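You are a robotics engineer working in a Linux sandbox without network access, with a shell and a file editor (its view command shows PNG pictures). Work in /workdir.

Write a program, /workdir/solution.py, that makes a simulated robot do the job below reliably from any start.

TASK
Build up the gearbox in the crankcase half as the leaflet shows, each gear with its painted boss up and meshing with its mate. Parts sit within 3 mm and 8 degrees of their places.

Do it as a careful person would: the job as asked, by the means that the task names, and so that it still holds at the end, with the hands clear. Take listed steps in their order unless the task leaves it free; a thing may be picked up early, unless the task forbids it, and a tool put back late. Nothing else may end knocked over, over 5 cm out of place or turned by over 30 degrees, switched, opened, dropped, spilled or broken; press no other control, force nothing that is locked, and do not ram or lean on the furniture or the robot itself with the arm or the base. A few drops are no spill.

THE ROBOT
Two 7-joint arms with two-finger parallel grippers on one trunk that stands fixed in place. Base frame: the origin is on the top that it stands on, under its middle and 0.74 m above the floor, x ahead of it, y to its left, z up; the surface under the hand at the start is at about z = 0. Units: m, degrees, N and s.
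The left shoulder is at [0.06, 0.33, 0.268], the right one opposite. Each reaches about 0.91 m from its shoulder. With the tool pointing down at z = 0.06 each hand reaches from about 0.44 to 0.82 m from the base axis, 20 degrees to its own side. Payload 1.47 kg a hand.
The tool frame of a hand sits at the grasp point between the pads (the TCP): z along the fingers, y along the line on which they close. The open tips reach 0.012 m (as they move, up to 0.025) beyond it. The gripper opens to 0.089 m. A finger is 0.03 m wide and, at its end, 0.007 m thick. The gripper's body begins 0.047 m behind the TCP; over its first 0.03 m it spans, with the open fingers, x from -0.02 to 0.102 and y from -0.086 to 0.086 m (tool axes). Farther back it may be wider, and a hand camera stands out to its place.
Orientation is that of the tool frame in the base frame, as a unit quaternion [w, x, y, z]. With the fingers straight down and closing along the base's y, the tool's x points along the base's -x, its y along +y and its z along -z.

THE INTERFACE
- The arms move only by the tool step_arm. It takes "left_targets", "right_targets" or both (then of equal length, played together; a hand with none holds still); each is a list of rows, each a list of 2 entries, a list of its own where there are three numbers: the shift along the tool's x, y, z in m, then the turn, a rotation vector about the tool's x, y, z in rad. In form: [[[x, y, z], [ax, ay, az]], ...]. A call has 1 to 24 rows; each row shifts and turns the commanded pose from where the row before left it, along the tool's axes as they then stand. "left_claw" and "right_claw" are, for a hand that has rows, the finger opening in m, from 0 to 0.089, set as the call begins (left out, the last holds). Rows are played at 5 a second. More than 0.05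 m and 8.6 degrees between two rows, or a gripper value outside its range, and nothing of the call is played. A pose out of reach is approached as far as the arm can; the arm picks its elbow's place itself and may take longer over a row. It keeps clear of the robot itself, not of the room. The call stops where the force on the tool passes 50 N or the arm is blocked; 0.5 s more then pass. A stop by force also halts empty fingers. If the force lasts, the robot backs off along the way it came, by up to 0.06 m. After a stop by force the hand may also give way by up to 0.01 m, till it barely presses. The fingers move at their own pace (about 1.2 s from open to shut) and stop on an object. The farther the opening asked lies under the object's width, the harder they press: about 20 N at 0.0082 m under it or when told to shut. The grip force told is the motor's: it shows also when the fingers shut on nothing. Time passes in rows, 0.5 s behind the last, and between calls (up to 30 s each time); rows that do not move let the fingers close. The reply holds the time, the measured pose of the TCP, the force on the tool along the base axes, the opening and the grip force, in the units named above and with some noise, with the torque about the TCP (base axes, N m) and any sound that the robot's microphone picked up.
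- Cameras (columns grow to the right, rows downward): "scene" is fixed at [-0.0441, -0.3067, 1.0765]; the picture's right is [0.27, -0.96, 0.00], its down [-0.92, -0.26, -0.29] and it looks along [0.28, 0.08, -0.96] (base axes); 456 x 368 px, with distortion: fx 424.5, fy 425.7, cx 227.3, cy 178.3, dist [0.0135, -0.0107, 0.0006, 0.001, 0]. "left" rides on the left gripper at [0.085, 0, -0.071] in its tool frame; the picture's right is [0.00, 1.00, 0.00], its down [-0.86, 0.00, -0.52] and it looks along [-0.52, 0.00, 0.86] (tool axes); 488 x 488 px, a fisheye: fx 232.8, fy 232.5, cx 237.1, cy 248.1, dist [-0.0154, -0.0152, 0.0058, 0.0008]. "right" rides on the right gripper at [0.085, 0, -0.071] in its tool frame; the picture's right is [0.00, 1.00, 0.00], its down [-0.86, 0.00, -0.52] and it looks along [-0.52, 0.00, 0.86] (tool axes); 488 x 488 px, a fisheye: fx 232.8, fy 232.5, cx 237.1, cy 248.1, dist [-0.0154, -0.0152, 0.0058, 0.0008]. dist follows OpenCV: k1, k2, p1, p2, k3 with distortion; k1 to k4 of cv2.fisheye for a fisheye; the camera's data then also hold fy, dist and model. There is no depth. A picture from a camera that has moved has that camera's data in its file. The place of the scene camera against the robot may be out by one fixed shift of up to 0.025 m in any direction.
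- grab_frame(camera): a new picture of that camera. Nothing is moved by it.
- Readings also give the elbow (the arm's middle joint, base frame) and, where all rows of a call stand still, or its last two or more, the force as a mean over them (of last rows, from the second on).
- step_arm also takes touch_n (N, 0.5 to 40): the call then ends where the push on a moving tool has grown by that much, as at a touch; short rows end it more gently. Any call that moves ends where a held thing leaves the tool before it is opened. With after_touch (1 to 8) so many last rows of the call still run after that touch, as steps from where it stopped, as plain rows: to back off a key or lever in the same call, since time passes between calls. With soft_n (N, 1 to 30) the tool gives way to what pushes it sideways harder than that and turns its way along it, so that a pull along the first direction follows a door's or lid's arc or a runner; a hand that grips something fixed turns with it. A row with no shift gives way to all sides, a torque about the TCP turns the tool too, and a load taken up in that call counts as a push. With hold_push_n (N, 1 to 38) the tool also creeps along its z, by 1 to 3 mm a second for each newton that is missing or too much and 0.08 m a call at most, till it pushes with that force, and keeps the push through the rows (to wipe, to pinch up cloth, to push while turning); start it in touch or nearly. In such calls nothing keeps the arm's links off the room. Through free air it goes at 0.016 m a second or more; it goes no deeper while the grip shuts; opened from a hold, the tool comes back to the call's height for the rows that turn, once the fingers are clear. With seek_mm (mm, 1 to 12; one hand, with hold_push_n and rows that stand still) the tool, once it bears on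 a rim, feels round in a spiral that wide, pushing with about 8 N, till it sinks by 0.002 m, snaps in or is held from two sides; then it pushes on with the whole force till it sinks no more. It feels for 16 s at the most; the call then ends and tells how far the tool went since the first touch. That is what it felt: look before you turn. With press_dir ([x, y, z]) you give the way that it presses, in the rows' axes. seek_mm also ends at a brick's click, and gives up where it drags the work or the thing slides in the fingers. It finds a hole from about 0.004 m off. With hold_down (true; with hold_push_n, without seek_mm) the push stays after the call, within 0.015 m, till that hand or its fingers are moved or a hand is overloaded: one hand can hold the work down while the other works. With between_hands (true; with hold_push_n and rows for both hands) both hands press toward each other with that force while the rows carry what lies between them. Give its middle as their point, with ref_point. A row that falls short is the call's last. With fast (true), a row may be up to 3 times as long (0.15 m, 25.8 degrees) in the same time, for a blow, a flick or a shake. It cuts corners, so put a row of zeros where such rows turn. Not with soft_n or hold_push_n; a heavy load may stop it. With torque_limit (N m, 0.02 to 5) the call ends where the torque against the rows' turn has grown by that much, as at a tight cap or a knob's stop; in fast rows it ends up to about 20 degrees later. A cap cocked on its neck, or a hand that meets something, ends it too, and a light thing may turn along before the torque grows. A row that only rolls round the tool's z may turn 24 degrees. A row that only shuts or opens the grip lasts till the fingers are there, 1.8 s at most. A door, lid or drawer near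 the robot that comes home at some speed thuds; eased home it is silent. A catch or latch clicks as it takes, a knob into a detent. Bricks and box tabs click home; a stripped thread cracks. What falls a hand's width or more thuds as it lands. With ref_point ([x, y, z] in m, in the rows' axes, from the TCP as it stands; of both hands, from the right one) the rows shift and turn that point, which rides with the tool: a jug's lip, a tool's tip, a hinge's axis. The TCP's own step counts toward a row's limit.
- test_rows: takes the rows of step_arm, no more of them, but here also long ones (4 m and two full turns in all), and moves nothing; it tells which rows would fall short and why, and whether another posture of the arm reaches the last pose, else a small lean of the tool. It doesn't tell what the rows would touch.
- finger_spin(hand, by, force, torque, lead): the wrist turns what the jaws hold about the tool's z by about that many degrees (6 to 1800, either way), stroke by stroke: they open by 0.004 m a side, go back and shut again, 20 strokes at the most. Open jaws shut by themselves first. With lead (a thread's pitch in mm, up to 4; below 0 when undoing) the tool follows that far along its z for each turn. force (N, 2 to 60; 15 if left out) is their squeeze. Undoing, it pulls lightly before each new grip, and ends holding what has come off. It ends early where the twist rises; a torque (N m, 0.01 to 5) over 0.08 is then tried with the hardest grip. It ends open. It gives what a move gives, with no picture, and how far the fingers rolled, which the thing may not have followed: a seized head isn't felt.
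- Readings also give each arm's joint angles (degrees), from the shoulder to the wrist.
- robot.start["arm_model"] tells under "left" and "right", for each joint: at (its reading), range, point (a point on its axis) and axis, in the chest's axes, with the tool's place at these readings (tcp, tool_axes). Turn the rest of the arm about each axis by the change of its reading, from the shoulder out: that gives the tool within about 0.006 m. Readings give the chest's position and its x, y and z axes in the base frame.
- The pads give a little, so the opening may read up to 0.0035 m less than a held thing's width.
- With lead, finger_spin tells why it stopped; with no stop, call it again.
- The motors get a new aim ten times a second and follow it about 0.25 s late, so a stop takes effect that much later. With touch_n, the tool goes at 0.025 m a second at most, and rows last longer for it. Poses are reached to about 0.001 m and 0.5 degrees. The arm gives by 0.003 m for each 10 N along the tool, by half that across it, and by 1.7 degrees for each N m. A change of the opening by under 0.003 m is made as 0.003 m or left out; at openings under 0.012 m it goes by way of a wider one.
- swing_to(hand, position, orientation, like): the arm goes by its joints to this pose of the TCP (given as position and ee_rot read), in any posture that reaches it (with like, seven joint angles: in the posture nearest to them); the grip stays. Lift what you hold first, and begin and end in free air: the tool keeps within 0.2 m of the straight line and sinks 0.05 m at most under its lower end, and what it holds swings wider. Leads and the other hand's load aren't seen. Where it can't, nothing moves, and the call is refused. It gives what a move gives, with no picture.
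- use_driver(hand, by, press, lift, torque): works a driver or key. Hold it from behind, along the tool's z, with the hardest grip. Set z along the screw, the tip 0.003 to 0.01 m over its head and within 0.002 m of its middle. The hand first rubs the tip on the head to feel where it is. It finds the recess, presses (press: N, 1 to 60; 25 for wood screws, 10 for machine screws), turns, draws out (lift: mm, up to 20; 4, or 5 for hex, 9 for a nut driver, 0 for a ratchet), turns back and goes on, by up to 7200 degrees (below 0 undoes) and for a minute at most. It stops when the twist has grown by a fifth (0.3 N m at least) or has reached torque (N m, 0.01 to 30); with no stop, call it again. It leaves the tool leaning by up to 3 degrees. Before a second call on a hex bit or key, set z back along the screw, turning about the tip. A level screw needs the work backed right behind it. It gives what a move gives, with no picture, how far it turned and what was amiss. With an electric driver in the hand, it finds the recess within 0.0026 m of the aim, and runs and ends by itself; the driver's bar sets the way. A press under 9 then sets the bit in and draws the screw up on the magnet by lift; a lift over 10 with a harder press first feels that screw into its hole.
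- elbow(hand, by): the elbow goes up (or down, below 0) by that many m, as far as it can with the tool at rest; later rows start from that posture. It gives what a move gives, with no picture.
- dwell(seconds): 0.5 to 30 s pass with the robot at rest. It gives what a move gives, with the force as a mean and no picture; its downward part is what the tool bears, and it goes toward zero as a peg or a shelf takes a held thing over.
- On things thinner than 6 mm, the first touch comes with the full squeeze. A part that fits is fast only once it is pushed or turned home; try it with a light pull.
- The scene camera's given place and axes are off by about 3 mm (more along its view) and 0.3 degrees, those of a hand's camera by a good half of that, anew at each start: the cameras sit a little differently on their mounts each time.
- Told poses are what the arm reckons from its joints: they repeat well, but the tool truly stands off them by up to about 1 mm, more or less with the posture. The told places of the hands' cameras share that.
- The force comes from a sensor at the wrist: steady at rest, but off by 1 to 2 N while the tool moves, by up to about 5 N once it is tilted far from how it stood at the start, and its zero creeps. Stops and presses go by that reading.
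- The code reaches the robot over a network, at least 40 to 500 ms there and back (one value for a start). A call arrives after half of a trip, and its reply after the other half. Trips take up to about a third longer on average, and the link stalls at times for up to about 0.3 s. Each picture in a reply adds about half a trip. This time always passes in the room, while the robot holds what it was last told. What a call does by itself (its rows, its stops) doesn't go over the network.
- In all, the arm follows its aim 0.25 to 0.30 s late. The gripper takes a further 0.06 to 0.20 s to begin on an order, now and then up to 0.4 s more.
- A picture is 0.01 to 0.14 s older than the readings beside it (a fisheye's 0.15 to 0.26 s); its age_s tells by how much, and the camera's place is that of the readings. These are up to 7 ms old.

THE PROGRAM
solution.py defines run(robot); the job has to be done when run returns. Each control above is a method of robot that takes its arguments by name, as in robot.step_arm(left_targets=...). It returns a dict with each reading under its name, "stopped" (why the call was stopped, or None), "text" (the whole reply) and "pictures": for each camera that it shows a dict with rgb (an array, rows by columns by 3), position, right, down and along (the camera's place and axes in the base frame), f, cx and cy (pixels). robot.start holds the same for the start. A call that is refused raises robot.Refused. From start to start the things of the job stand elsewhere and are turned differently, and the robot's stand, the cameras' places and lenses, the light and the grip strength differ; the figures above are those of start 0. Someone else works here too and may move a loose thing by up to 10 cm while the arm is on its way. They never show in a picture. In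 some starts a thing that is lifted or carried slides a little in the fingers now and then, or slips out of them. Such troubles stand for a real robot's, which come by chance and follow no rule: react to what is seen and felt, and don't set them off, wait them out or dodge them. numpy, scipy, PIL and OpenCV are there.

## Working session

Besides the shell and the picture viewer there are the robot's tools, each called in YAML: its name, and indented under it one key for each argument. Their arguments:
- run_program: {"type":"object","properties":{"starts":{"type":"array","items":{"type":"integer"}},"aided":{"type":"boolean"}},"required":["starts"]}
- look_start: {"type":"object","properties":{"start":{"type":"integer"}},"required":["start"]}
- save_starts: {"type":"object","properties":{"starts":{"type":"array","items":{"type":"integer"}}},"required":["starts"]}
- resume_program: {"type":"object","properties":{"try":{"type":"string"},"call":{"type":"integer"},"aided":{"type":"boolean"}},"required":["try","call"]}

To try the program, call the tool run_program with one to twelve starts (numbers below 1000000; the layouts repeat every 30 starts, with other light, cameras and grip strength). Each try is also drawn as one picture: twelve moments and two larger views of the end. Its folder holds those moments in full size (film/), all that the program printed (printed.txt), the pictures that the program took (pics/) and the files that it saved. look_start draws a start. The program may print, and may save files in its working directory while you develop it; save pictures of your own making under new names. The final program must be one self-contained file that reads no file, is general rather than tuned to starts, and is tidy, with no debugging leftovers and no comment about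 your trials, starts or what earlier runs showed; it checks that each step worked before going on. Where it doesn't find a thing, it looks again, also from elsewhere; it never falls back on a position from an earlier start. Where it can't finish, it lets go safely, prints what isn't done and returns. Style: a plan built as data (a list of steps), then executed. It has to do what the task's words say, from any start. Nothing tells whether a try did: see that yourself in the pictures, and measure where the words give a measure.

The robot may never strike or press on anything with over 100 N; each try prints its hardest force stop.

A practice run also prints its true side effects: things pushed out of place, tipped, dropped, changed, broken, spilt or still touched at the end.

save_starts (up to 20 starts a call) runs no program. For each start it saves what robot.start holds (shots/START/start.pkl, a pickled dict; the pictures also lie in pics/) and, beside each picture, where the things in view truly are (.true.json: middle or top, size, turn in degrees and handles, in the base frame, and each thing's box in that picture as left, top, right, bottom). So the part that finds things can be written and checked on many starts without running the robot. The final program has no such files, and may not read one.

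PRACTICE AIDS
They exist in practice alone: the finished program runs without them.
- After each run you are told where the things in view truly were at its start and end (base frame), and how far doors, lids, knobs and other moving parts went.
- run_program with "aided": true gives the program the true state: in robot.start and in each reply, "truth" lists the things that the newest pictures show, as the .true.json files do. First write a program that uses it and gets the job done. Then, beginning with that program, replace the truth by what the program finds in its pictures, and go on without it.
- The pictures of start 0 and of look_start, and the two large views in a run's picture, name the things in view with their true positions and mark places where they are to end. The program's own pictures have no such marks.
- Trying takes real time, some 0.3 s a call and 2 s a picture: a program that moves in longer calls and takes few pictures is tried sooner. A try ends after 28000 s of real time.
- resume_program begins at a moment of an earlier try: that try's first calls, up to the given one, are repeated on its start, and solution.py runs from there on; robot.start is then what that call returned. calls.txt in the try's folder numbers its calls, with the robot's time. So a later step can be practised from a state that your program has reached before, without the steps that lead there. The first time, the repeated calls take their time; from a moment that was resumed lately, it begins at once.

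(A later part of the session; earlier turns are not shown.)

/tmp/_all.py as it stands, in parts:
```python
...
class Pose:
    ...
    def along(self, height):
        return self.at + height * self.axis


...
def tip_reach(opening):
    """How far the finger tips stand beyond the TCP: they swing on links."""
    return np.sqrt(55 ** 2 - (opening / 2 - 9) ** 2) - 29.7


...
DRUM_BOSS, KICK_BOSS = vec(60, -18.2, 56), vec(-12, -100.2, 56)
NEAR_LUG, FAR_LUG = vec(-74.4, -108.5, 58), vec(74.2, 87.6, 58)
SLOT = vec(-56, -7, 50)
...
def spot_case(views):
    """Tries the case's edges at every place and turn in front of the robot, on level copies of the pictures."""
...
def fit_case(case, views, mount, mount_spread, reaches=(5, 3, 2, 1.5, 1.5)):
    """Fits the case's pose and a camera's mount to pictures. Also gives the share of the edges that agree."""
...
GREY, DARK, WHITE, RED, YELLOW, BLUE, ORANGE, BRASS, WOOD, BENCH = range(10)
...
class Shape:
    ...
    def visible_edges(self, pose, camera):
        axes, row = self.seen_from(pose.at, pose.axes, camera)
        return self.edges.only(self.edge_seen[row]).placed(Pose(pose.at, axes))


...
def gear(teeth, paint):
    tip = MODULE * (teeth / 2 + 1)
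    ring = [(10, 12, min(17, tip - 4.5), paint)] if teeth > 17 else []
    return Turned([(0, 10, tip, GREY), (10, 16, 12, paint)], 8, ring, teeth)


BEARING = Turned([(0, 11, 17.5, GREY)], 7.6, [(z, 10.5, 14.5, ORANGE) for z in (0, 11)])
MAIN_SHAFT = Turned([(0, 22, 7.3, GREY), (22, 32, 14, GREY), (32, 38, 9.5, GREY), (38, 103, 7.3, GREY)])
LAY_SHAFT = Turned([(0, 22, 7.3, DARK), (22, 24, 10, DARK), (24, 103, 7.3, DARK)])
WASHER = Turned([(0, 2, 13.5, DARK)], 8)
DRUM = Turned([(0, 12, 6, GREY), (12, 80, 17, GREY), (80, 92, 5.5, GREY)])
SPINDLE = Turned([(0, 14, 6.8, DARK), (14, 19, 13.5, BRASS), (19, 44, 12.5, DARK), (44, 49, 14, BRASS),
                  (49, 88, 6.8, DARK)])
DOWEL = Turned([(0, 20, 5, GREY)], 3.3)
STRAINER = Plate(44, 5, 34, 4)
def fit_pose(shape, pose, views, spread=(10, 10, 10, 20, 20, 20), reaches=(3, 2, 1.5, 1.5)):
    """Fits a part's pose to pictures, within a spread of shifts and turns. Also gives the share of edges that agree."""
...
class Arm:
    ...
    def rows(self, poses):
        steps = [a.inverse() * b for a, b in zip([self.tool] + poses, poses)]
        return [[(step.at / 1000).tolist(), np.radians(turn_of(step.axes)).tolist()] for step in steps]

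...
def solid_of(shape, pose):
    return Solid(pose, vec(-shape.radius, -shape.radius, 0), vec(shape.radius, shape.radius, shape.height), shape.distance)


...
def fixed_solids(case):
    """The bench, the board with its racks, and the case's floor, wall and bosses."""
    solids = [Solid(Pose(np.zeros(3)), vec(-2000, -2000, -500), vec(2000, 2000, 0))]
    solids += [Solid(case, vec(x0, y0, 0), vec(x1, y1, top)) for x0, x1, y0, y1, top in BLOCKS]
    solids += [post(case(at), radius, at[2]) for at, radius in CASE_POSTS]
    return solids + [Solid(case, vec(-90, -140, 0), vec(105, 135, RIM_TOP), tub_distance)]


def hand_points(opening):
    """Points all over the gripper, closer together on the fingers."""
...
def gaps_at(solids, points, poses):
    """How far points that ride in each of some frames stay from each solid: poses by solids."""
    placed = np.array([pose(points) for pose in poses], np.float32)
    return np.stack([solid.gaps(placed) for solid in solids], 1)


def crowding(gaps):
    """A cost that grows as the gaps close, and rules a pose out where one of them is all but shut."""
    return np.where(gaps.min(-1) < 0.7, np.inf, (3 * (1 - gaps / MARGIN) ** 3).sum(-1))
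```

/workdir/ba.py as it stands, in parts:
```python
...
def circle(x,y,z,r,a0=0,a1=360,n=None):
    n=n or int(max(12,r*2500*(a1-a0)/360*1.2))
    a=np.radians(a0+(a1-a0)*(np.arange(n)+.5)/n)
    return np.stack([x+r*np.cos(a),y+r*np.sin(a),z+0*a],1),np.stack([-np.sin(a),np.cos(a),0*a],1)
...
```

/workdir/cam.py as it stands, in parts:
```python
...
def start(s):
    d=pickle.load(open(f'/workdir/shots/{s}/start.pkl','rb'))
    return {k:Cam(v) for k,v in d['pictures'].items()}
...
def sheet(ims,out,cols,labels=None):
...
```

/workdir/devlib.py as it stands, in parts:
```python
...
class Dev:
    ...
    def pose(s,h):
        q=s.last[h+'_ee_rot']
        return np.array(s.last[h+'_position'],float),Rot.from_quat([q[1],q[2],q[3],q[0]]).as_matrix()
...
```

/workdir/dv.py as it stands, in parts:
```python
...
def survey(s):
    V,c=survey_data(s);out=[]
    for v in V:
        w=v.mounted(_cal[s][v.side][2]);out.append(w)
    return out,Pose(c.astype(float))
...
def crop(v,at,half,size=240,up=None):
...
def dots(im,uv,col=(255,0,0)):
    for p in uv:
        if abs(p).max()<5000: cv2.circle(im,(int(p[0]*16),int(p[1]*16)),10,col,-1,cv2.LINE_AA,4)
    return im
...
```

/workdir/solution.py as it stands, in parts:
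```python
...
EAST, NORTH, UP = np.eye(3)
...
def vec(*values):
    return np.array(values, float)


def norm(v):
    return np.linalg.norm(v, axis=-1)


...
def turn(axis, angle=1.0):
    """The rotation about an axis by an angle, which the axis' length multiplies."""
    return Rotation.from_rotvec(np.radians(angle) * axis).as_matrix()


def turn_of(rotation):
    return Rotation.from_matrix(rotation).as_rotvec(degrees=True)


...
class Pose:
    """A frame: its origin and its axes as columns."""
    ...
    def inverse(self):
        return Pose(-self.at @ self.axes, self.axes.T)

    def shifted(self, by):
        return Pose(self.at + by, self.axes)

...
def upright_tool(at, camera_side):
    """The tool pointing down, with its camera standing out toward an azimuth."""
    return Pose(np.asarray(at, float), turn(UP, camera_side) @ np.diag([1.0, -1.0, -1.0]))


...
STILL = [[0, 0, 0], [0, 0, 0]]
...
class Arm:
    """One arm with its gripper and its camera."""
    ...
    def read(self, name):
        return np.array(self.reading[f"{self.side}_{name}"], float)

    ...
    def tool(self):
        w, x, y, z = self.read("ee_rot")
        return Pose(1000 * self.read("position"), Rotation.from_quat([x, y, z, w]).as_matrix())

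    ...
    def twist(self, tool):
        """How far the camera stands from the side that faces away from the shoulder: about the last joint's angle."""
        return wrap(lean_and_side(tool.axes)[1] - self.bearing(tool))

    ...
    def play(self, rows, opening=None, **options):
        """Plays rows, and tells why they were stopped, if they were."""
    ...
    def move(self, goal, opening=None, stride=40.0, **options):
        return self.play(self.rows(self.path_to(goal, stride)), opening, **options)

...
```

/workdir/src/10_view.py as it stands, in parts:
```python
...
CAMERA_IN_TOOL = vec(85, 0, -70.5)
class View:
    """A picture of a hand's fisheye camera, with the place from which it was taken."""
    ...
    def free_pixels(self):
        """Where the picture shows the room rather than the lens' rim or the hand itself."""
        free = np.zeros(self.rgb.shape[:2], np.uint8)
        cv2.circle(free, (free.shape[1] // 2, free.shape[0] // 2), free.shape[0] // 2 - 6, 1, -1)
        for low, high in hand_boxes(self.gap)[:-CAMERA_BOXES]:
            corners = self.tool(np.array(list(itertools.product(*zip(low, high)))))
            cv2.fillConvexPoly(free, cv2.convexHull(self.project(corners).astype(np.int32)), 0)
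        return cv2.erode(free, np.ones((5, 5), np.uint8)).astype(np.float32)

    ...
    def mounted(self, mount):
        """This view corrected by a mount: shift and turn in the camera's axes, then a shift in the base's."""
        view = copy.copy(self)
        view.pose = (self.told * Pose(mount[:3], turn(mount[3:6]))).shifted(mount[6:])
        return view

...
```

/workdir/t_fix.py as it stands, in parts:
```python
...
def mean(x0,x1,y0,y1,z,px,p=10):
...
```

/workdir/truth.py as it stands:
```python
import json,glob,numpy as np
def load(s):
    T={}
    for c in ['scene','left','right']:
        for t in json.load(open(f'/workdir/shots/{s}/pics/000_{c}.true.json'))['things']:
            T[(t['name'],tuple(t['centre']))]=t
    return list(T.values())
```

View /workdir/v/a.png

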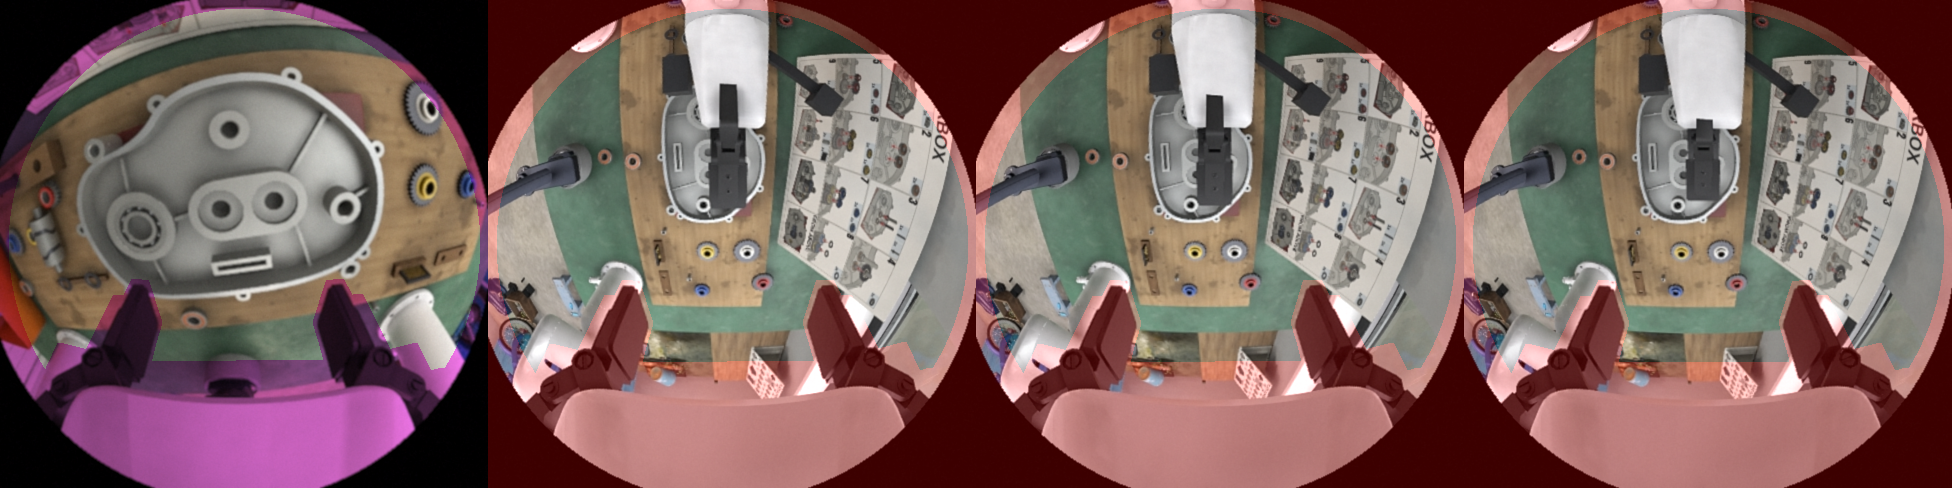

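```bash
cd /workdir && python - <<'E'
s=open('/workdir/src/10_view.py').read()
s=s.replace("cv2.circle(free, (free.shape[1] // 2, free.shape[0] // 2), free.shape[0] // 2 - 6, 1, -1)","cv2.circle(free, tuple(self.centre.astype(int).tolist()), int(1.07 * self.focal[0]), 1, -1)")
s=s.replace("return cv2.erode(free, np.ones((5, 5), np.uint8)).astype(np.float32)","return cv2.erode(free, np.ones((5, 5), np.uint8), borderValue=0).astype(np.float32)")
open('/workdir/src/10_view.py','w').write(s)
E
cat > build.sh <<'E'
#!/bin/bash
cd /workdir; cat src/*.py "$@" > solution.py; python -m py_compile solution.py
E
chmod +x build.sh
cat > x_phys.py <<'E'


import pickle,time
np.set_printoptions(precision=2,suppress=True,linewidth=200)
SH={'shaft bearing':BEARING,'main shaft':MAIN_SHAFT,'lay shaft':LAY_SHAFT,'thrust washer':WASHER,'shift drum':DRUM,'kick start spindle':SPINDLE,'oil strainer':STRAINER,
'white marked lay gear':gear(34,WHITE),'red marked main gear':gear(17,RED),'red marked lay gear':gear(31,RED),'yellow marked main gear':gear(20,YELLOW),'yellow marked lay gear':gear(28,YELLOW),'blue marked main gear':gear(26,BLUE),'blue marked lay gear':gear(22,BLUE),'dowel':DOWEL}
def hold_of(width,end,spin,tilt=0,offset=0):
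    axes=turn(UP,spin)@turn(NORTH,tilt)@np.diag([1.,-1,-1])
    return Pose(end*UP+offset*axes[:,0]-tip_reach(width)*axes[:,2],axes)
def run(robot):
    arms={s:Arm(robot,s) for s in('left','right')};L,R=arms.values();log=[]
    def look(a,tag):
        a.play([STILL]);r=robot.grab_frame(camera=a.side)
        log.append(dict(tag=tag,side=a.side,pic=r['pictures'][a.side],tool=(a.tool.at,a.tool.axes),gap=a.gap,truth=r['truth'],mount=a.mount.copy()))
        v=View(r['pictures'][a.side],a.tool,a.gap).mounted(a.mount);v.truth=r['truth'];return v
    def park(a): a.move(upright_tool(a.shoulder*[1,1,0]+[230,a.sign*200,330],a.sign*40))
    def st(a,tag):
        r=a.reading;print(f"  {tag}: t{r['time_s']} tcp{a.tool.at} F{a.read('contact_force')} gap {a.gap:.1f} gf {a.read('finger_force')} stop={r['stopped']}",[l for l in r['text'].split('\n') if not l.startswith(('left','right','time_s','chest'))])
    def settle(a,g,**o):
        for i in range(3):
            a.move(g,**o)
            if norm(a.tool.at-g.at)<.35:break
        return a.tool.at-g.at
    V=[View(robot.start['pictures'][a.side],a.tool,a.gap) for a in arms.values()]
    case,_=spot_case(V);park(R);cases={}
    for a in (L,R):
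        W=[look(a,'cal') for z,psi in((190,-100),(150,-10),(190,70)) if a.move(upright_tool(case(vec(-20,-20,z)),psi*a.sign)) or 1]
        a.mount[6:]=np.mean([v.tool(CAMERA_IN_TOOL)-v.told.at for v in W],0)*[1,1,0]
        cases[a],a.mount,q=fit_case(case,W,a.mount,[2,.25],(8,6,5,3,2,1.5,1.5));print(cases[a].at,a.mount,q);park(a)
    T={(t['name'],tuple(t['centre'])):t for t in robot.start['truth']}
    T=[dict(name=t['name'],shape=SH[t['name']],pose=Pose(vec(1000*t['centre'][0],1000*t['centre'][1],1000*t['foot_top_z'][0]),turn(UP,t['yaw']))) for t in T.values() if t['name'] in SH]
    fixed=fixed_solids(case);cur=[None]
    def truth_of(v,name,near):
        c=[t for t in v.truth if t['name']==name]
        if not c:return None
        t=min(c,key=lambda t:norm(1000*vec(*t['centre'])-near));return {k:t[k] for k in('centre','yaw','tilt','foot_top_z')}
    def job(name,seat,width,end,a,top,k=0,psi=None,push=10):
        print('==',name)
        if cur[0] not in(None,a):park(cur[0])
        cur[0]=a;case=cases[a]
        p=[t for t in T if t['name']==name][k];sh=p['shape'];sol=fixed+[solid_of(t['shape'],t['pose']) for t in T if t is not p]
        pts=hand_points(width+9)
        def best(pose,spins):
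            tools=[pose*hold_of(width,end,s) for s in spins]
            c=crowding(np.minimum(gaps_at(sol,pts,tools),gaps_at(sol,pts,[t.shifted(30*UP) for t in tools])))+np.array([(a.twist(t)/130)**4 for t in tools])
            return spins[int(c.argmin())],c.min()
        spins=[0,180] if sh is STRAINER else list(range(0,360,10))
        spin,c=best(p['pose'],spins);hold=hold_of(width,end,spin);g=p['pose']*hold
        up=lambda t,z:Pose(vec(t.at[0],t.at[1],max(z,t.at[2])),t.axes)
        a.move(up(a.tool,230));a.move(up(g,230),width+9);v1=look(a,'pre');a.move(g.shifted(45*UP));v2=look(a,'hover')
        q,f=fit_pose(sh,p['pose'],[v1,v2],(3,3,.1,.01,.01,3 if sh is STRAINER else .01));print('  spin',spin,round(c,2),'fit',q.at-p['pose'].at,round(f,2));g=q*hold
        a.move(g.shifted(6*UP));e=settle(a,g,touch_n=8);st(a,f'at grasp {e}')
        a.play([STILL],max(0,width-9));a.play([STILL]*2);st(a,'closed')
        held=a.tool.inverse()*q
        a.move(g.shifted(30*UP),stride=10);a.move(up(g,170+g.at[2]-q.at[2]+20));a.play([STILL]*3);st(a,'lifted')
        v=look(a,'held');q2,f=fit_pose(sh,a.tool*held,[v],(2,2,2,3,3,3 if sh is STRAINER else .01));print('  in hand',(a.tool.inverse()*q2).at-held.at,turn_of((a.tool.inverse()*q2).axes@held.axes.T),round(f,2),truth_of(v,name,a.tool.at))
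        held.at[1]=0
        tgt=case*Pose(seat,turn(UP,90));s2,c=best(tgt,spins)
        def goal(case):
            t=case*Pose(seat,turn(UP,90))*hold_of(width,end,s2);return t.shifted(case(seat)-t(held.at))
        g=goal(case);a.move(up(g,a.tool.at[2]));rise=top-seat[2]
        a.move(g.shifted((rise+15)*UP));v=look(a,'over');c2,_,f=fit_case(case,[v],a.mount,[.01,.001],(2,1.5,1.5));print('  case',c2.at-case.at,round(f,2),'spin',s2,round(c,2))
        g=goal(c2);e=settle(a,g.shifted((rise+3)*UP));st(a,f'over {e}')
        a.move(g.shifted(-2*UP),stride=5,touch_n=4);st(a,f'down {a.tool.at-g.at}')
        if a.tool.at[2]-g.at[2]>1:
            a.play([STILL]*6,hold_push_n=push);st(a,f'push {a.tool.at-g.at}')
        if a.tool.at[2]-g.at[2]>1:
            if sh.teeth and a.tool.at[2]-g.at[2]<12:
                a.play([[[0,0,0],[0,0,np.radians(2)]]]*12,hold_push_n=3);st(a,f'twist {a.tool.at-g.at}')
            else:
                a.play([STILL]*6,hold_push_n=push,seek_mm=3);st(a,f'seek {a.tool.at-g.at}')
        v=look(a,'in');print('  ',truth_of(v,name,case(seat)))
        a.play([STILL],width+9);a.move(up(a.tool,190));st(a,'out');v=look(a,'done');print('  ',truth_of(v,name,case(seat)),'aim',case(seat))
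        p['pose']=case*Pose(seat)
        pickle.dump(log,open('log.pkl','wb'))
    job('shaft bearing',vec(0,0,50),35,6.8,L,56,0,push=25)
    job('shaft bearing',vec(0,-42,50),35,6.8,L,56,1,push=25)
    job('main shaft',vec(0,0,39),14.6,72,L,61)
    job('lay shaft',vec(0,-42,39),14.6,72,L,61)
    job('white marked lay gear',vec(0,-42,63),24,11.5,R,142)
    job('red marked main gear',vec(0,0,79),24,11.5,L,142)
    job('red marked lay gear',vec(0,-42,79),24,11.5,R,142)
E
./build.sh x_phys.py
```

```text
(no output)
```

run_program:
  starts: [24]
  aided: true

```text
start 24: the program ran to its end; ended at 286 s after 252 calls; force stops 0; side effects: none; picture: runs/014_start24/film.png
truly, at the start (base frame, m): shaft bearing middle [0.236, 0.456, 0.018], turned -73.0 degrees; shaft bearing middle [0.22, 0.353, 0.018], turned 165.0 degrees; main shaft middle [0.461, 0.335, 0.065], turned -90.0 degrees; lay shaft middle [0.462, 0.385, 0.065], turned -90.0 degrees; white marked lay gear middle [0.448, -0.08, 0.02], turned -90.0 degrees; red marked main gear middle [0.383, 0.335, 0.02], turned -90.0 degrees; red marked lay gear middle [0.425, -0.202, 0.02], turned 138.0 degrees; yellow marked main gear middle [0.383, 0.41, 0.02], turned -90.0 degrees; yellow marked lay gear middle [0.358, -0.08, 0.02], turned -90.0 degrees; blue marked main gear middle [0.331, 0.485, 0.02], turned -114.0 degrees; blue marked lay gear middle [0.333, -0.152, 0.02], turned 131.0 degrees; thrust washer middle [0.298, 0.34, 0.021], turned -90.0 degrees; thrust washer middle [0.298, 0.4, 0.021], turned -90.0 degrees; shift drum middle [0.505, 0.389, 0.046], turned 106.0 degrees; kick start spindle middle [0.321, 0.396, 0.056], turned -83.0 degrees; oil strainer middle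 [0.243, -0.08, 0.029], turned -90.0 degrees
truly, at the end (base frame, m): shaft bearing middle [0.369, 0.147, 0.056], turned 160.0 degrees; shaft bearing middle [0.22, 0.353, 0.018], turned 165.0 degrees; main shaft middle [0.369, 0.147, 0.09], turned -119.0 degrees; lay shaft middle [0.369, 0.105, 0.088], turned -152.0 degrees; white marked lay gear middle [0.369, 0.105, 0.069], turned -31.0 degrees; red marked main gear middle [0.37, 0.147, 0.087], turned -133.0 degrees; red marked lay gear middle [0.369, 0.105, 0.085], turned 176.0 degrees; yellow marked main gear middle [0.383, 0.41, 0.02], turned -90.0 degrees; yellow marked lay gear middle [0.358, -0.08, 0.02], turned -90.0 degrees; blue marked main gear middle [0.331, 0.485, 0.02], turned -114.0 degrees; blue marked lay gear middle [0.333, -0.152, 0.02], turned 131.0 degrees; thrust washer middle [0.298, 0.34, 0.021], turned -90.0 degrees; thrust washer middle [0.298, 0.4, 0.021], turned -90.0 degrees; shift drum middle [0.505, 0.389, 0.046], turned 106.0 degrees; kick start spindle middle [0.321, 0.396, 0.056], turned -83.0 degrees; oil strainer middle [0.243, -0.08, 0.029], turned -90.0 degrees
w': -91.0, 'tilt': 0, 'foot_top_z': [0.189, 0.205]}
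  case [ 0.05 -0.49  0.  ] 0.6 spin 220 0.0
  over [-0.56  0.22  0.2 ]: t234.9 tcp[367.7 147.3 182.3] F[-0.2 -0.3 -0.9] gap 24.2 gf 22.0 stop=None []
  down [0.24 0.32 0.  ]: t238.6 tcp[368.5 147.4 116.1] F[0.3 0.3 0.4] gap 24.2 gf 22.1 stop=stopped in row 14 (left hand): the force on the tool changed by as much as was asked; the commanded pose now lies on the row's line, as far along as the tool got ["stopped in row 14 (left hand): the force on the tool changed by as much as was asked; the commanded pose now lies on the row's line, as far along as the tool got"]
   {'centre': [0.369, 0.146, 0.087], 'yaw': -161.0, 'tilt': 0, 'foot_top_z': [0.079, 0.095]}
  out: t241.8 tcp[367.7 147.2 189.9] F[-0.3 -0.1 -0.5] gap 33.1 gf 0.0 stop=None []
   {'centre': [0.369, 0.146, 0.087], 'yaw': -161.0, 'tilt': 0, 'foot_top_z': [0.079, 0.095]} aim [368.85 146.8   79.  ]
== red marked lay gear
  spin 240 0.0 fit [ 0.32 -0.86 -0.01] 0.55
  at grasp [ 0.28  0.16 -0.4 ]: t258.6 tcp[ 425.6 -202.7   48.3] F[0.1 0.  0.3] gap 33.5 gf 0.0 stop=None []
  closed: t261.5 tcp[ 425.7 -202.6   48.4] F[0.4 0.2 0.3] gap 24.2 gf 27.9 stop=None []
  lifted: t265.6 tcp[ 425.9 -203.7  226.2] F[ 0.   0.1 -1.5] gap 24.2 gf 28.0 stop=None []
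  in hand [-0.37 -0.01 -0.64] [-0.03 -2.49  0.  ] 0.33 {'centre': [0.425, -0.203, 0.198], 'yaw': 138.0, 'tilt': 0, 'foot_top_z': [0.19, 0.206]}
  case [0.18 0.07 0.  ] 0.56 spin 350 0.01
  over [-0.25  0.52  0.59]: t273.1 tcp[369.5 105.3 182. ] F[ 0.   0.  -1.3] gap 24.2 gf 27.4 stop=None []
  down [ 0.15 -0.28  6.89]: t276.5 tcp[369.9 104.5 122.3] F[-0.2 -0.1 -0.3] gap 24.2 gf 27.1 stop=stopped in row 14 (right hand): the force on the tool changed by as much as was asked; the commanded pose now lies on the row's line, as far along as the tool got ["stopped in row 14 (right hand): the force on the tool changed by as much as was asked; the commanded pose now lies on the row's line, as far along as the tool got"]
  push [ 0.35 -0.08  6.29]: t278.3 tcp[370.1 104.7 121.7] F[-1.5 -3.3  8.7] gap 24.2 gf 27.5 stop=None []
  twist [ 0.15  0.22 -1.61]: t281.3 tcp[369.9 105.  113.8] F[0.  0.1 1.8] gap 24.2 gf 27.5 stop=None []
   {'centre': [0.369, 0.104, 0.085], 'yaw': 176.0, 'tilt': 1, 'foot_top_z': [0.076, 0.094]}
  out: t284.5 tcp[369.3 104.  190. ] F[-0.3  0.   0.1] gap 33.1 gf 0.0 stop=None []
   {'centre': [0.369, 0.105, 0.085], 'yaw': 176.0, 'tilt': 0, 'foot_top_z': [0.077, 0.093]} aim [369.47 104.2   79.  ]
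```

```bash
cd /workdir; cut -c1-210 runs/014_start24/printed.txt | head -75
```

```text
[368.85 146.8    0.  ] [-1.26 -1.05  1.94 -0.09 -0.05 -0.01  1.02  0.66  0.  ] 0.8966456035748093
[369.53 146.2    0.  ] [ 0.98  1.06  0.23 -0.12  0.06 -0.   -1.31  0.75  0.  ] 0.9225599091277801
== shaft bearing
  spin 110 0.04 fit [ 0.1  -0.64 -0.02] 0.59
  at grasp [ 0.1  -0.56 -0.02]: t51.6 tcp[236.2 454.8  43.4] F[ 0.5 -0.1 -0.2] gap 44.1 gf 0.1 stop=None []
  closed: t54.5 tcp[236.2 455.   43.5] F[ 0.4 -0.1 -0.2] gap 34.7 gf 27.4 stop=None []
  lifted: t58.4 tcp[236.4 454.9 220.5] F[ 0.4 -0.2 -0.7] gap 34.7 gf 27.6 stop=None []
  in hand [-0.93  0.69  0.07] [-0.72 -0.96  0.  ] 0.48 {'centre': [0.237, 0.455, 0.195], 'yaw': -73.0, 'tilt': 0, 'foot_top_z': [0.189, 0.2]}
  case [0.27 0.06 0.  ] 0.68 spin 180 3.48
  over [0.78 0.19 0.28]: t67.9 tcp[369.9 147.3  90.8] F[ 0.2 -0.1 -0.6] gap 34.7 gf 27.8 stop=None []
  down [0.08 0.09 4.98]: t69.1 tcp[369.2 147.2  86.5] F[ 0.6  0.1 -0.5] gap 34.7 gf 27.7 stop=stopped in row 3 (left hand): the force on the tool changed by as much as was asked; the commanded pose now lies on 
  push [ 0.38 -0.31 -1.12]: t70.9 tcp[369.5 146.8  80.4] F[-8.9  4.  20.9] gap 34.7 gf 27.8 stop=None []
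   {'centre': [0.369, 0.147, 0.056], 'yaw': 160.0, 'tilt': 0, 'foot_top_z': [0.05, 0.061]}
  out: t75.0 tcp[369.2 148.3 183.6] F[ 0.8  0.2 -0.2] gap 44.1 gf 0.0 stop=None []
   {'centre': [0.369, 0.147, 0.056], 'yaw': 160.0, 'tilt': 0, 'foot_top_z': [0.05, 0.061]} aim [368.85 146.8   50.  ]
== shaft bearing
  spin 200 0.04 fit [ 0.32 -0.7  -0.02] 0.57
  at grasp [ 2.58  1.6  14.58]: t86.9 tcp[222.9 353.9  58. ] F[ 0.1 -0.4  0. ] gap 44.1 gf 0.1 stop=None []
  closed: t89.2 tcp[222.9 353.5  58. ] F[ 0.  -0.5  0.1] gap 26.1 gf 0.1 stop=None []
  lifted: t92.8 tcp[219.8 352.7 221.6] F[ 0.6 -0.3  0.5] gap 26.1 gf 0.0 stop=None []
  in hand [-0.61  0.17 -0.7 ] [ 0.02  0.18 -0.  ] 0.06 {'centre': [0.22, 0.353, 0.018], 'yaw': 165.0, 'tilt': 0, 'foot_top_z': [0.012, 0.023]}
  case [-0.11 -0.26  0.  ] 0.58 spin 180 3.52
  over [ 0.18 -0.23  0.27]: t101.5 tcp[368.9 101.9 105.3] F[ 0.2  0.  -0.1] gap 26.1 gf 0.0 stop=None []
  down [-0.32  0.07 -2.83]: t102.8 tcp[368.4 102.2  93.2] F[0.4 0.1 0.3] gap 26.1 gf 0.1 stop=None []
   {'centre': [0.369, 0.147, 0.056], 'yaw': 160.0, 'tilt': 0, 'foot_top_z': [0.05, 0.061]}
  out: t106.2 tcp[368.2 102.8 189.8] F[-0.2 -0.1 -0.3] gap 44.1 gf 0.1 stop=None []
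   {'centre': [0.369, 0.147, 0.056], 'yaw': 160.0, 'tilt': 0, 'foot_top_z': [0.05, 0.061]} aim [368.84 104.8   50.  ]
== main shaft
  spin 90 0.0 fit [-1.47 -0.34 -0.  ] 0.26
  at grasp [ 0.27 -0.56  0.03]: t117.3 tcp[459.8 334.1 110.3] F[0.1 0.  0.1] gap 24.2 gf 0.1 stop=None []
  closed: t119.8 tcp[459.9 334.8 110.3] F[ 0.  -0.1  0.1] gap 14.8 gf 23.1 stop=None []
  lifted: t123.6 tcp[459.7 333.9 286.6] F[ 0.1 -0.1 -1.9] gap 14.8 gf 22.5 stop=None []
  in hand [-0.7  -0.49 -0.76] [ 0.33 -0.29  0.01] 0.27 {'centre': [0.461, 0.334, 0.241], 'yaw': -90.0, 'tilt': 1, 'foot_top_z': [0.189, 0.293]}
  case [ 0.11 -0.31  0.  ] 0.73 spin 240 0.0
  over [ 0.49 -0.1  -0.2 ]: t131.1 tcp[369.6 146.3 161.1] F[ 0.  -0.1 -2.1] gap 14.8 gf 23.2 stop=None []
  down [-0.31 -0.   21.6 ]: t132.2 tcp[368.8 146.4 157.9] F[ 0.1 -0.7 -2.3] gap 14.8 gf 23.3 stop=stopped in row 3 (left hand): the force on the tool changed by as much as was asked; the commanded pose now lies
  push [ 0.29  0.1  -1.  ]: t134.0 tcp[369.4 146.5 135.3] F[-1.3  1.1  4.1] gap 14.8 gf 23.4 stop=None []
   {'centre': [0.37, 0.146, 0.09], 'yaw': -120.0, 'tilt': 1, 'foot_top_z': [0.038, 0.141]}
  out: t137.6 tcp[368.6 146.5 187.8] F[ 0.1 -0.1 -0.2] gap 23.0 gf 0.1 stop=None []
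   {'centre': [0.369, 0.147, 0.09], 'yaw': -120.0, 'tilt': 0, 'foot_top_z': [0.038, 0.141]} aim [368.85 146.8   39.  ]
== lay shaft
  spin 100 0.0 fit [-1.79 -0.75  0.  ] 0.43
  at grasp [-0.11 -0.05  0.33]: t149.5 tcp[460.1 384.2 110.6] F[ 0.  -0.3 -0.2] gap 23.0 gf 0.1 stop=None []
  closed: t151.7 tcp[460.1 384.2 110.5] F[ 0.1 -0.4 -0.1] gap 14.8 gf 26.0 stop=None []
  lifted: t155.6 tcp[460.  384.2 286.8] F[ 0.  -0.2 -1.3] gap 14.8 gf 25.8 stop=None []
  in hand [-0.85  0.15  0.76] [ 0.3  -0.23 -0.  ] 0.48 {'centre': [0.461, 0.384, 0.241], 'yaw': -90.0, 'tilt': 1, 'foot_top_z': [0.189, 0.293]}
  case [ 0.27 -0.26  0.  ] 0.59 spin 220 0.0
  over [ 0.11  0.11 -0.1 ]: t162.6 tcp[369.  104.9 161.4] F[-0.1 -0.5 -1.6] gap 14.8 gf 26.0 stop=None []
  down [ 0.21 -0.19 -2.1 ]: t164.4 tcp[369.1 104.6 134.4] F[-0.1 -0.2 -1.6] gap 14.8 gf 26.1 stop=None []
   {'centre': [0.37, 0.104, 0.088], 'yaw': -150.0, 'tilt': 1, 'foot_top_z': [0.037, 0.14]}
  out: t167.4 tcp[368.6 104.6 189.6] F[ 0.3 -0.3 -0.2] gap 24.2 gf 0.1 stop=None []
   {'centre': [0.369, 0.105, 0.088], 'yaw': -150.0, 'tilt': 0, 'foot_top_z': [0.036, 0.139]} aim [368.84 104.8   39.  ]
== white marked lay gear
  spin 120 0.0 fit [ 0.45 -0.8  -0.01] 0.65
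  at grasp [ 0.75 -0.4  -0.11]: t184.4 tcp[449.2 -81.2  48.6] F[-0.1 -0.1  0. ] gap 32.8 gf 0.0 stop=None []
  closed: t186.9 tcp[449.1 -80.9  48.8] F[0.5 0.  0.2] gap 24.2 gf 23.5 stop=None []
  lifted: t190.7 tcp[448.  -80.5 226.3] F[ 0.   0.  -1.9] gap 24.2 gf 23.1 stop=None []
  in hand [ 0.72  1.07 -1.62] [-0.21 -3.08 -0.01] 0.39 {'centre': [0.447, -0.08, 0.197], 'yaw': -90.0, 'tilt': 0, 'foot_top_z': [0.189, 0.206]}
  case [-0.09  0.22  0.  ] 0.63 spin 0 0.49
  over [ 0.14  0.71 -0.01]: t198.3 tcp[369.5 105.5 181.8] F[ 0.1 -0.1 -1.7] gap 24.2 gf 23.4 stop=None []
  down [ 0.84  0.31 -1.11]: t202.3 tcp[370.2 105.1  98.7] F[-0.9  0.  -1.4] gap 24.2 gf 23.3 stop=None []
   {'centre': [0.37, 0.105, 0.069], 'yaw': -30.0, 'tilt': 0, 'foot_top_z': [0.061, 0.077]}
  out: t205.7 tcp[370.  105.3 190.7] F[0.2 0.  0.2] gap 33.5 gf 0.1 stop=None []
   {'centre': [0.37, 0.105, 0.069], 'yaw': -30.0, 'tilt': 0, 'foot_top_z': [0.061, 0.077]} aim [369.47 104.2   63.  ]
== red marked main gear
  spin 110 0.0 fit [ 0.02 -0.46 -0.  ] 0.48
  at grasp [-0.72 -0.94  0.48]: t221.0 tcp[382.3 333.6  49.2] F[ 0.1  0.1 -0.3] gap 33.1 gf 0.0 stop=None []
  closed: t223.4 tcp[382.3 333.7  49.1] F[ 0.   0.1 -0.3] gap 24.2 gf 22.2 stop=None []
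  lifted: t227.2 tcp[382.1 334.5 226.3] F[ 0.1 -0.3 -0.4] gap 24.2 gf 22.5 stop=None []
  in hand [-1.19  0.93  0.61] [ 0.15 -1.73  0.01] 0.39 {'centre': [0.383, 0.335, 0.197], 'yaw': -91.0, 'tilt': 0, 'foot_top_z': [0.189, 0.205]}
  case [ 0.05 -0.49  0.  ] 0.6 spin 220 0.0
  over [-0.56  0.22  0.2 ]: t234.9 tcp[367.7 147.3 182.3] F[-0.2 -0.3 -0.9] gap 24.2 gf 22.0 stop=None []
  down [0.24 0.32 0.  ]: t238.6 tcp[368.5 147.4 116.1] F[0.3 0.3 0.4] gap 24.2 gf 22.1 stop=stopped in row 14 (left hand): the force on the tool changed by as much as was asked; the commanded pose now lies on t
   {'centre': [0.369, 0.146, 0.087], 'yaw': -161.0, 'tilt': 0, 'foot_top_z': [0.079, 0.095]}
  out: t241.8 tcp[367.7 147.2 189.9] F[-0.3 -0.1 -0.5] gap 33.1 gf 0.0 stop=None []
```

View /workdir/runs/014_start24/film.png

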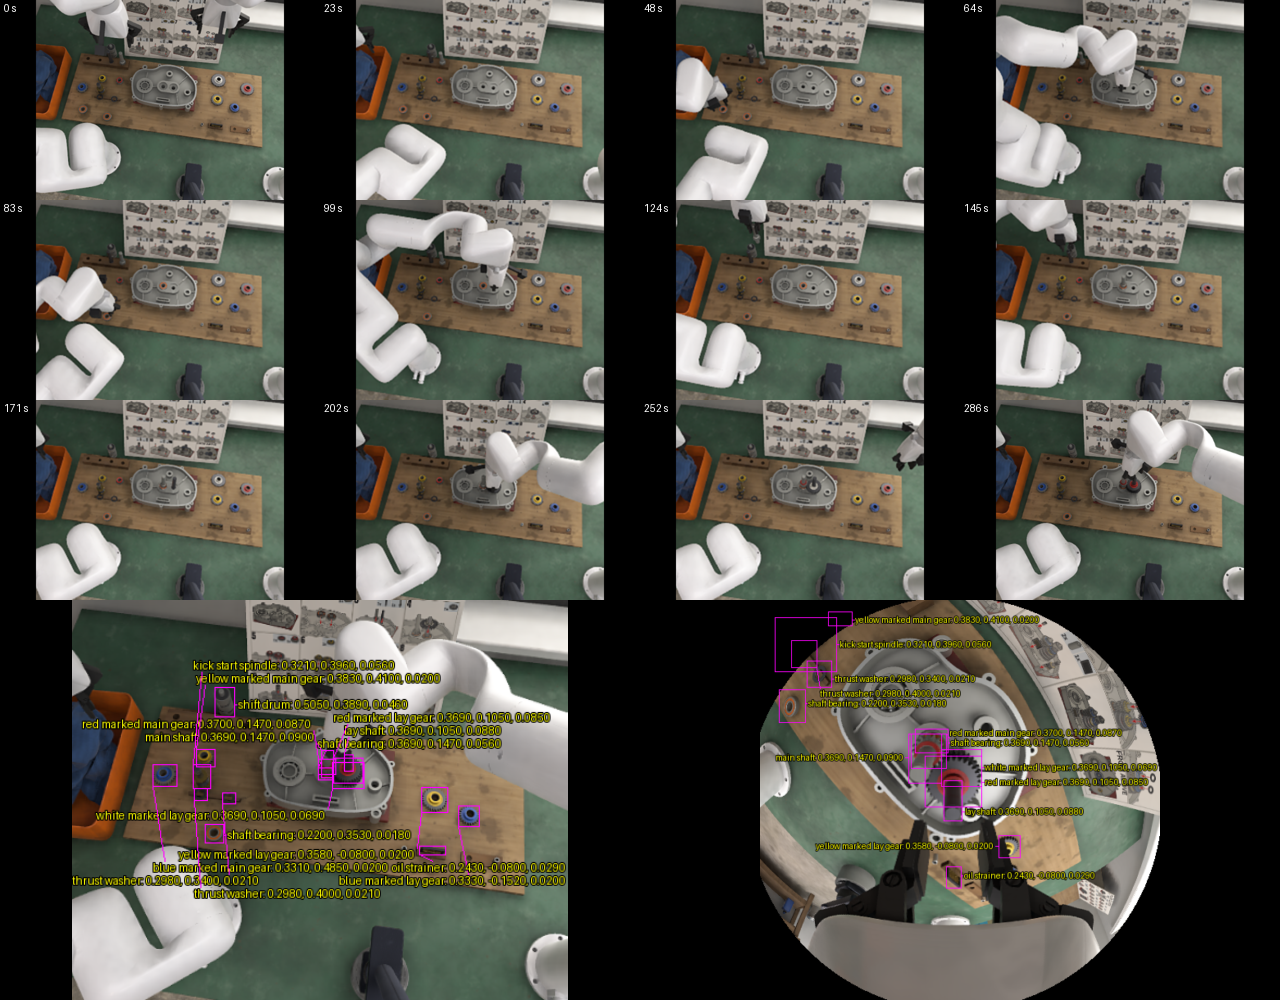

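```bash
cd /workdir && tail -2 runs/014_start24/calls.txt | cut -c1-200; python - <<'E'
from dv import *
V,c=survey(24);ims=[]
for g in ((-132,-172,12),(-128,-351,14)):
    best=max((fit_pose(DOWEL,Pose(c(vec(*g))+[dx,dy,dz]),V[8:],(3,3,3,.01,.01,.01)) for dx in(-4,0,4) for dy in(-4,0,4) for dz in(-2,3)),key=lambda r:r[1])
    print(best[0].at,best[0].at-c.at,best[1])
    for v in V[11:]:
        im,to=crop(v,best[0].along(10),25,200);ims.append(dots(im,to(DOWEL.visible_edges(best[0],v.pose.at).points[::2]),(0,255,0)))
sheet(ims,'a',8)
E
```

```text
251 285.4 s step_arm
252 285.4 s grab_frame
[240.11 -25.53   9.53] [-128.89 -172.53    9.53] 0.28690850669818024
[ 243.33 -204.81   11.19] [-125.67 -351.81   11.19] 0.41032471589300995
```

View /workdir/v/a.png

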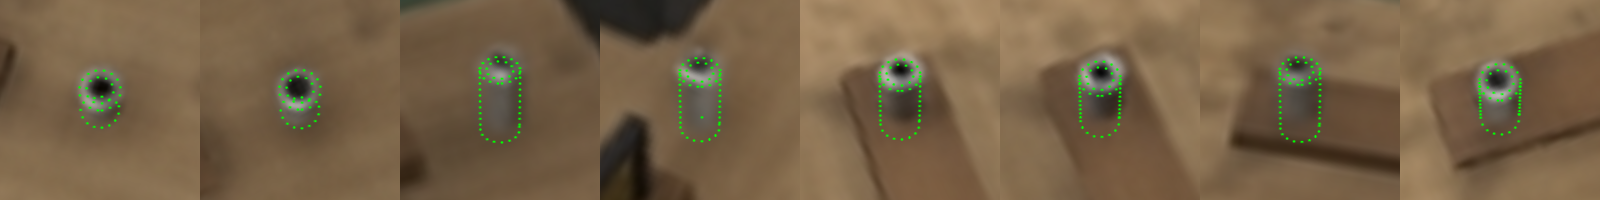

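```bash
cd /workdir && python - <<'E'
s=open('x_phys.py').read()
a=s.index("    V=[View(robot.start");b=s.index("    T={(t['name']")
s=s[:a]+'''    L.mount=vec(-1.26,-1.05,1.94,-0.09,-0.05,-0.01,1.02,0.66,0);R.mount=vec(0.98,1.06,0.23,-0.12,0.06,0,-1.31,0.75,0)
    cases={L:Pose(vec(368.85,146.8,0)),R:Pose(vec(369.53,146.2,0))};case=cases[L]
    robot.start['truth']=pickle.load(open('/workdir/t24.pkl','rb'))
'''+s[b:]
s=s.replace("    arms={s:Arm(robot,s)","    print(list(robot.start));robot.start.setdefault('arm_model',pickle.load(open('/workdir/shots/24/start.pkl','rb'))['arm_model']);robot.start.update({k:v for k,v in robot.dwell(seconds=.5).items() if k not in robot.start})\n    arms={s:Arm(robot,s)")
s=s.replace("cur=[None]","cur=[R];T+=[dict(name='dowel',shape=DOWEL,pose=Pose(vec(240.1,-25.5,12))),dict(name='dowel',shape=DOWEL,pose=Pose(vec(243.3,-204.8,12)))]")
s=s.replace("c=[t for t in v.truth if t['name']==name]","c=[t for t in v.truth if name in t['name']]")
s=s.replace("(a.tool.inverse()*q2).at-held.at","(a.tool.inverse()*q2).at,held.at")
s=s[:s.index("    job('shaft bearing'")]+'''    print(robot.test_rows(left_targets=L.rows([upright_tool(vec(300,300,200),0),upright_tool(vec(220,353,43),0)])).keys())
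    print(robot.test_rows(left_targets=L.rows([upright_tool(vec(300,300,200),0),upright_tool(vec(220,353,43),0)]))['text'][:400])
    job('dowel',FAR_LUG-12*UP,10,13,R,58,0,push=15)
    job('dowel',NEAR_LUG-12*UP,10,13,R,58,1,push=15)
    job('oil strainer',SLOT-22*UP,5,26,R,50,push=15)
    job('kick start spindle',KICK_BOSS-14*UP,13.6,62,L,56)
    job('shift drum',DRUM_BOSS-12*UP,34,58,L,56)
    job('thrust washer',vec(0,0,95),27,-2.5,L,142)
'''
s=s.replace("        a.move(g.shifted(-2*UP),stride=5,touch_n=4)","        a.move(g.shifted(-2*UP),stride=5,touch_n=3)")
s=s.replace("        if a.tool.at[2]-g.at[2]>1:\n            a.play([STILL]*6,hold_push_n=push)","        if 'washer' not in name:\n            a.play([STILL]*6,hold_push_n=push)")
open('x_phys2.py','w').write(s)
import pickle
d=pickle.load(open('runs/014_start24/log.pkl','rb'));T={}
for e in d[:1]+d[-1:]:
    for t in e['truth']:
        T[t['name'],tuple(t['centre']) if t['name'] in('thrust washer','shaft bearing') else 0]=t
pickle.dump([t for t in T.values() if t['centre'][:2]!=[0.236,0.456]],open('t24.pkl','wb'));print(len(T))
E
./build.sh x_phys2.py
```

```text
17
```

resume_program:
  try: "014_start24"
  call: 251
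  aided: true

```text
start 24: the program ran to its end; ended at 519 s after 201 calls; force stops 0; side effects: none; picture: runs/015_start24/film.png
truly, at the start (base frame, m): shaft bearing middle [0.236, 0.456, 0.018], turned -73.0 degrees; shaft bearing middle [0.22, 0.353, 0.018], turned 165.0 degrees; main shaft middle [0.461, 0.335, 0.065], turned -90.0 degrees; lay shaft middle [0.462, 0.385, 0.065], turned -90.0 degrees; white marked lay gear middle [0.448, -0.08, 0.02], turned -90.0 degrees; red marked main gear middle [0.383, 0.335, 0.02], turned -90.0 degrees; red marked lay gear middle [0.425, -0.202, 0.02], turned 138.0 degrees; yellow marked main gear middle [0.383, 0.41, 0.02], turned -90.0 degrees; yellow marked lay gear middle [0.358, -0.08, 0.02], turned -90.0 degrees; blue marked main gear middle [0.331, 0.485, 0.02], turned -114.0 degrees; blue marked lay gear middle [0.333, -0.152, 0.02], turned 131.0 degrees; thrust washer middle [0.298, 0.34, 0.021], turned -90.0 degrees; thrust washer middle [0.298, 0.4, 0.021], turned -90.0 degrees; shift drum middle [0.505, 0.389, 0.046], turned 106.0 degrees; kick start spindle middle [0.321, 0.396, 0.056], turned -83.0 degrees; oil strainer middle [0.243, -0.08, 0.029], turned -90.0 degrees
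truly, at the end (base frame, m): shaft bearing middle [0.37, 0.147, 0.056], turned 160.0 degrees; shaft bearing middle [0.22, 0.353, 0.018], turned 165.0 degrees; main shaft middle [0.369, 0.147, 0.09], turned -118.0 degrees; lay shaft middle [0.369, 0.105, 0.088], turned -152.0 degrees; white marked lay gear middle [0.37, 0.105, 0.069], turned -31.0 degrees; red marked main gear middle [0.369, 0.147, 0.087], turned -132.0 degrees; red marked lay gear middle [0.37, 0.105, 0.085], turned 176.0 degrees; yellow marked main gear middle [0.383, 0.41, 0.02], turned -90.0 degrees; yellow marked lay gear middle [0.358, -0.08, 0.02], turned -90.0 degrees; blue marked main gear middle [0.331, 0.485, 0.02], turned -114.0 degrees; blue marked lay gear middle [0.333, -0.152, 0.02], turned 131.0 degrees; thrust washer middle [0.37, 0.147, 0.096], turned 140.0 degrees; thrust washer middle [0.298, 0.4, 0.021], turned -90.0 degrees; shift drum middle [0.429, 0.129, 0.084], turned 69.0 degrees; kick start spindle middle [0.357, 0.047, 0.082], turned -141.0 degrees; oil strainer middle [0.299, 0.141, 0.058], turned -86.0 degrees
0 fit [ 0.3  -0.57  0.03] 0.42
  at grasp [ 0.4   0.47 -0.15]: t464.1 tcp[505.7 388.9  82.6] F[ 0.1 -0.3 -0.8] gap 43.3 gf 0.1 stop=None []
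  closed: t466.8 tcp[505.8 388.8  82.6] F[ 0.1 -0.4 -0.7] gap 33.5 gf 27.3 stop=None []
  lifted: t471.1 tcp[506.  388.  272.9] F[ 0.  -0.2 -3.2] gap 33.5 gf 26.9 stop=None []
  in hand [-0.79 -0.25 81.62] [-0.84 -0.03 82.56] [ 0.08 -0.24  0.  ] 0.31 {'centre': [0.505, 0.388, 0.236], 'yaw': 105.0, 'tilt': 1, 'foot_top_z': [0.19, 0.283]}
  case [0.31 0.13 0.  ] 0.15 spin 240 0.0
  over [ 0.21  0.21 -0.16]: t477.3 tcp[430.1 128.5 141.4] F[-0.3 -0.7 -3.6] gap 33.5 gf 27.6 stop=None []
  down [-0.09  0.51 -1.26]: t478.7 tcp[429.8 128.8 125.3] F[ 0.4 -0.3 -3.6] gap 33.5 gf 27.6 stop=None []
  push [ 0.51 -0.29 -5.96]: t480.5 tcp[430.4 128.  120.6] F[-3.   3.   6.8] gap 33.5 gf 27.5 stop=None []
   {'centre': [0.43, 0.128, 0.084], 'yaw': 69.0, 'tilt': 1, 'foot_top_z': [0.038, 0.13]}
  out: t484.1 tcp[429.5 128.4 185.6] F[ 0.2  0.3 -0.8] gap 42.9 gf 0.2 stop=None []
   {'centre': [0.429, 0.129, 0.084], 'yaw': 69.0, 'tilt': 0, 'foot_top_z': [0.038, 0.13]} aim [428.85 128.6   44.  ]
== thrust washer
  spin 160 0.3 fit [ 0.14 -0.34 -0.01] 0.62
  at grasp [0.36 0.04 0.3 ]: t496.0 tcp[298.5 339.7  42.9] F[ 0.1 -0.2 -1. ] gap 35.9 gf 0.0 stop=None []
  closed: t498.4 tcp[298.5 339.7  42.8] F[-0.1 -0.4 -1. ] gap 26.9 gf 22.7 stop=None []
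  lifted: t502.3 tcp[298.3 338.2 211.6] F[-0.1 -0.4 -0.7] gap 26.9 gf 22.2 stop=None []
  in hand [ 0.52  0.37 22.54] [-0.16 -0.32 22.81] [0.25 0.32 0.  ] 0.58 {'centre': [0.299, 0.339, 0.19], 'yaw': -90.0, 'tilt': 0, 'foot_top_z': [0.189, 0.191]}
  case [ 0.07 -0.02  0.  ] 0.28 spin 210 0.81
  over [ 0.2  -0.05 -0.31]: t511.5 tcp[369.2 146.6 167.5] F[ 0.4  0.  -0.8] gap 26.9 gf 22.9 stop=None []
  down [0.4  0.35 0.09]: t514.7 tcp[369.4 147.  117.9] F[-0.1  0.3 -0.3] gap 26.9 gf 23.1 stop=stopped in row 11 (left hand): the force on the tool changed by as much as was asked; the commanded pose now lies on the row's line, as far along as the tool got ["stopped in row 11 (left hand): the force on the tool changed by as much as was asked; the commanded pose now lies on the row's line, as far along as the tool got"]
   {'centre': [0.37, 0.147, 0.096], 'yaw': 140.0, 'tilt': 0, 'foot_top_z': [0.095, 0.097]}
  out: t517.6 tcp[368.7 147.  190.1] F[ 0.2  0.  -0.9] gap 35.9 gf 0.0 stop=None []
   {'centre': [0.37, 0.147, 0.096], 'yaw': 140.0, 'tilt': 0, 'foot_top_z': [0.095, 0.097]} aim [368.85 146.8   95.  ]
```

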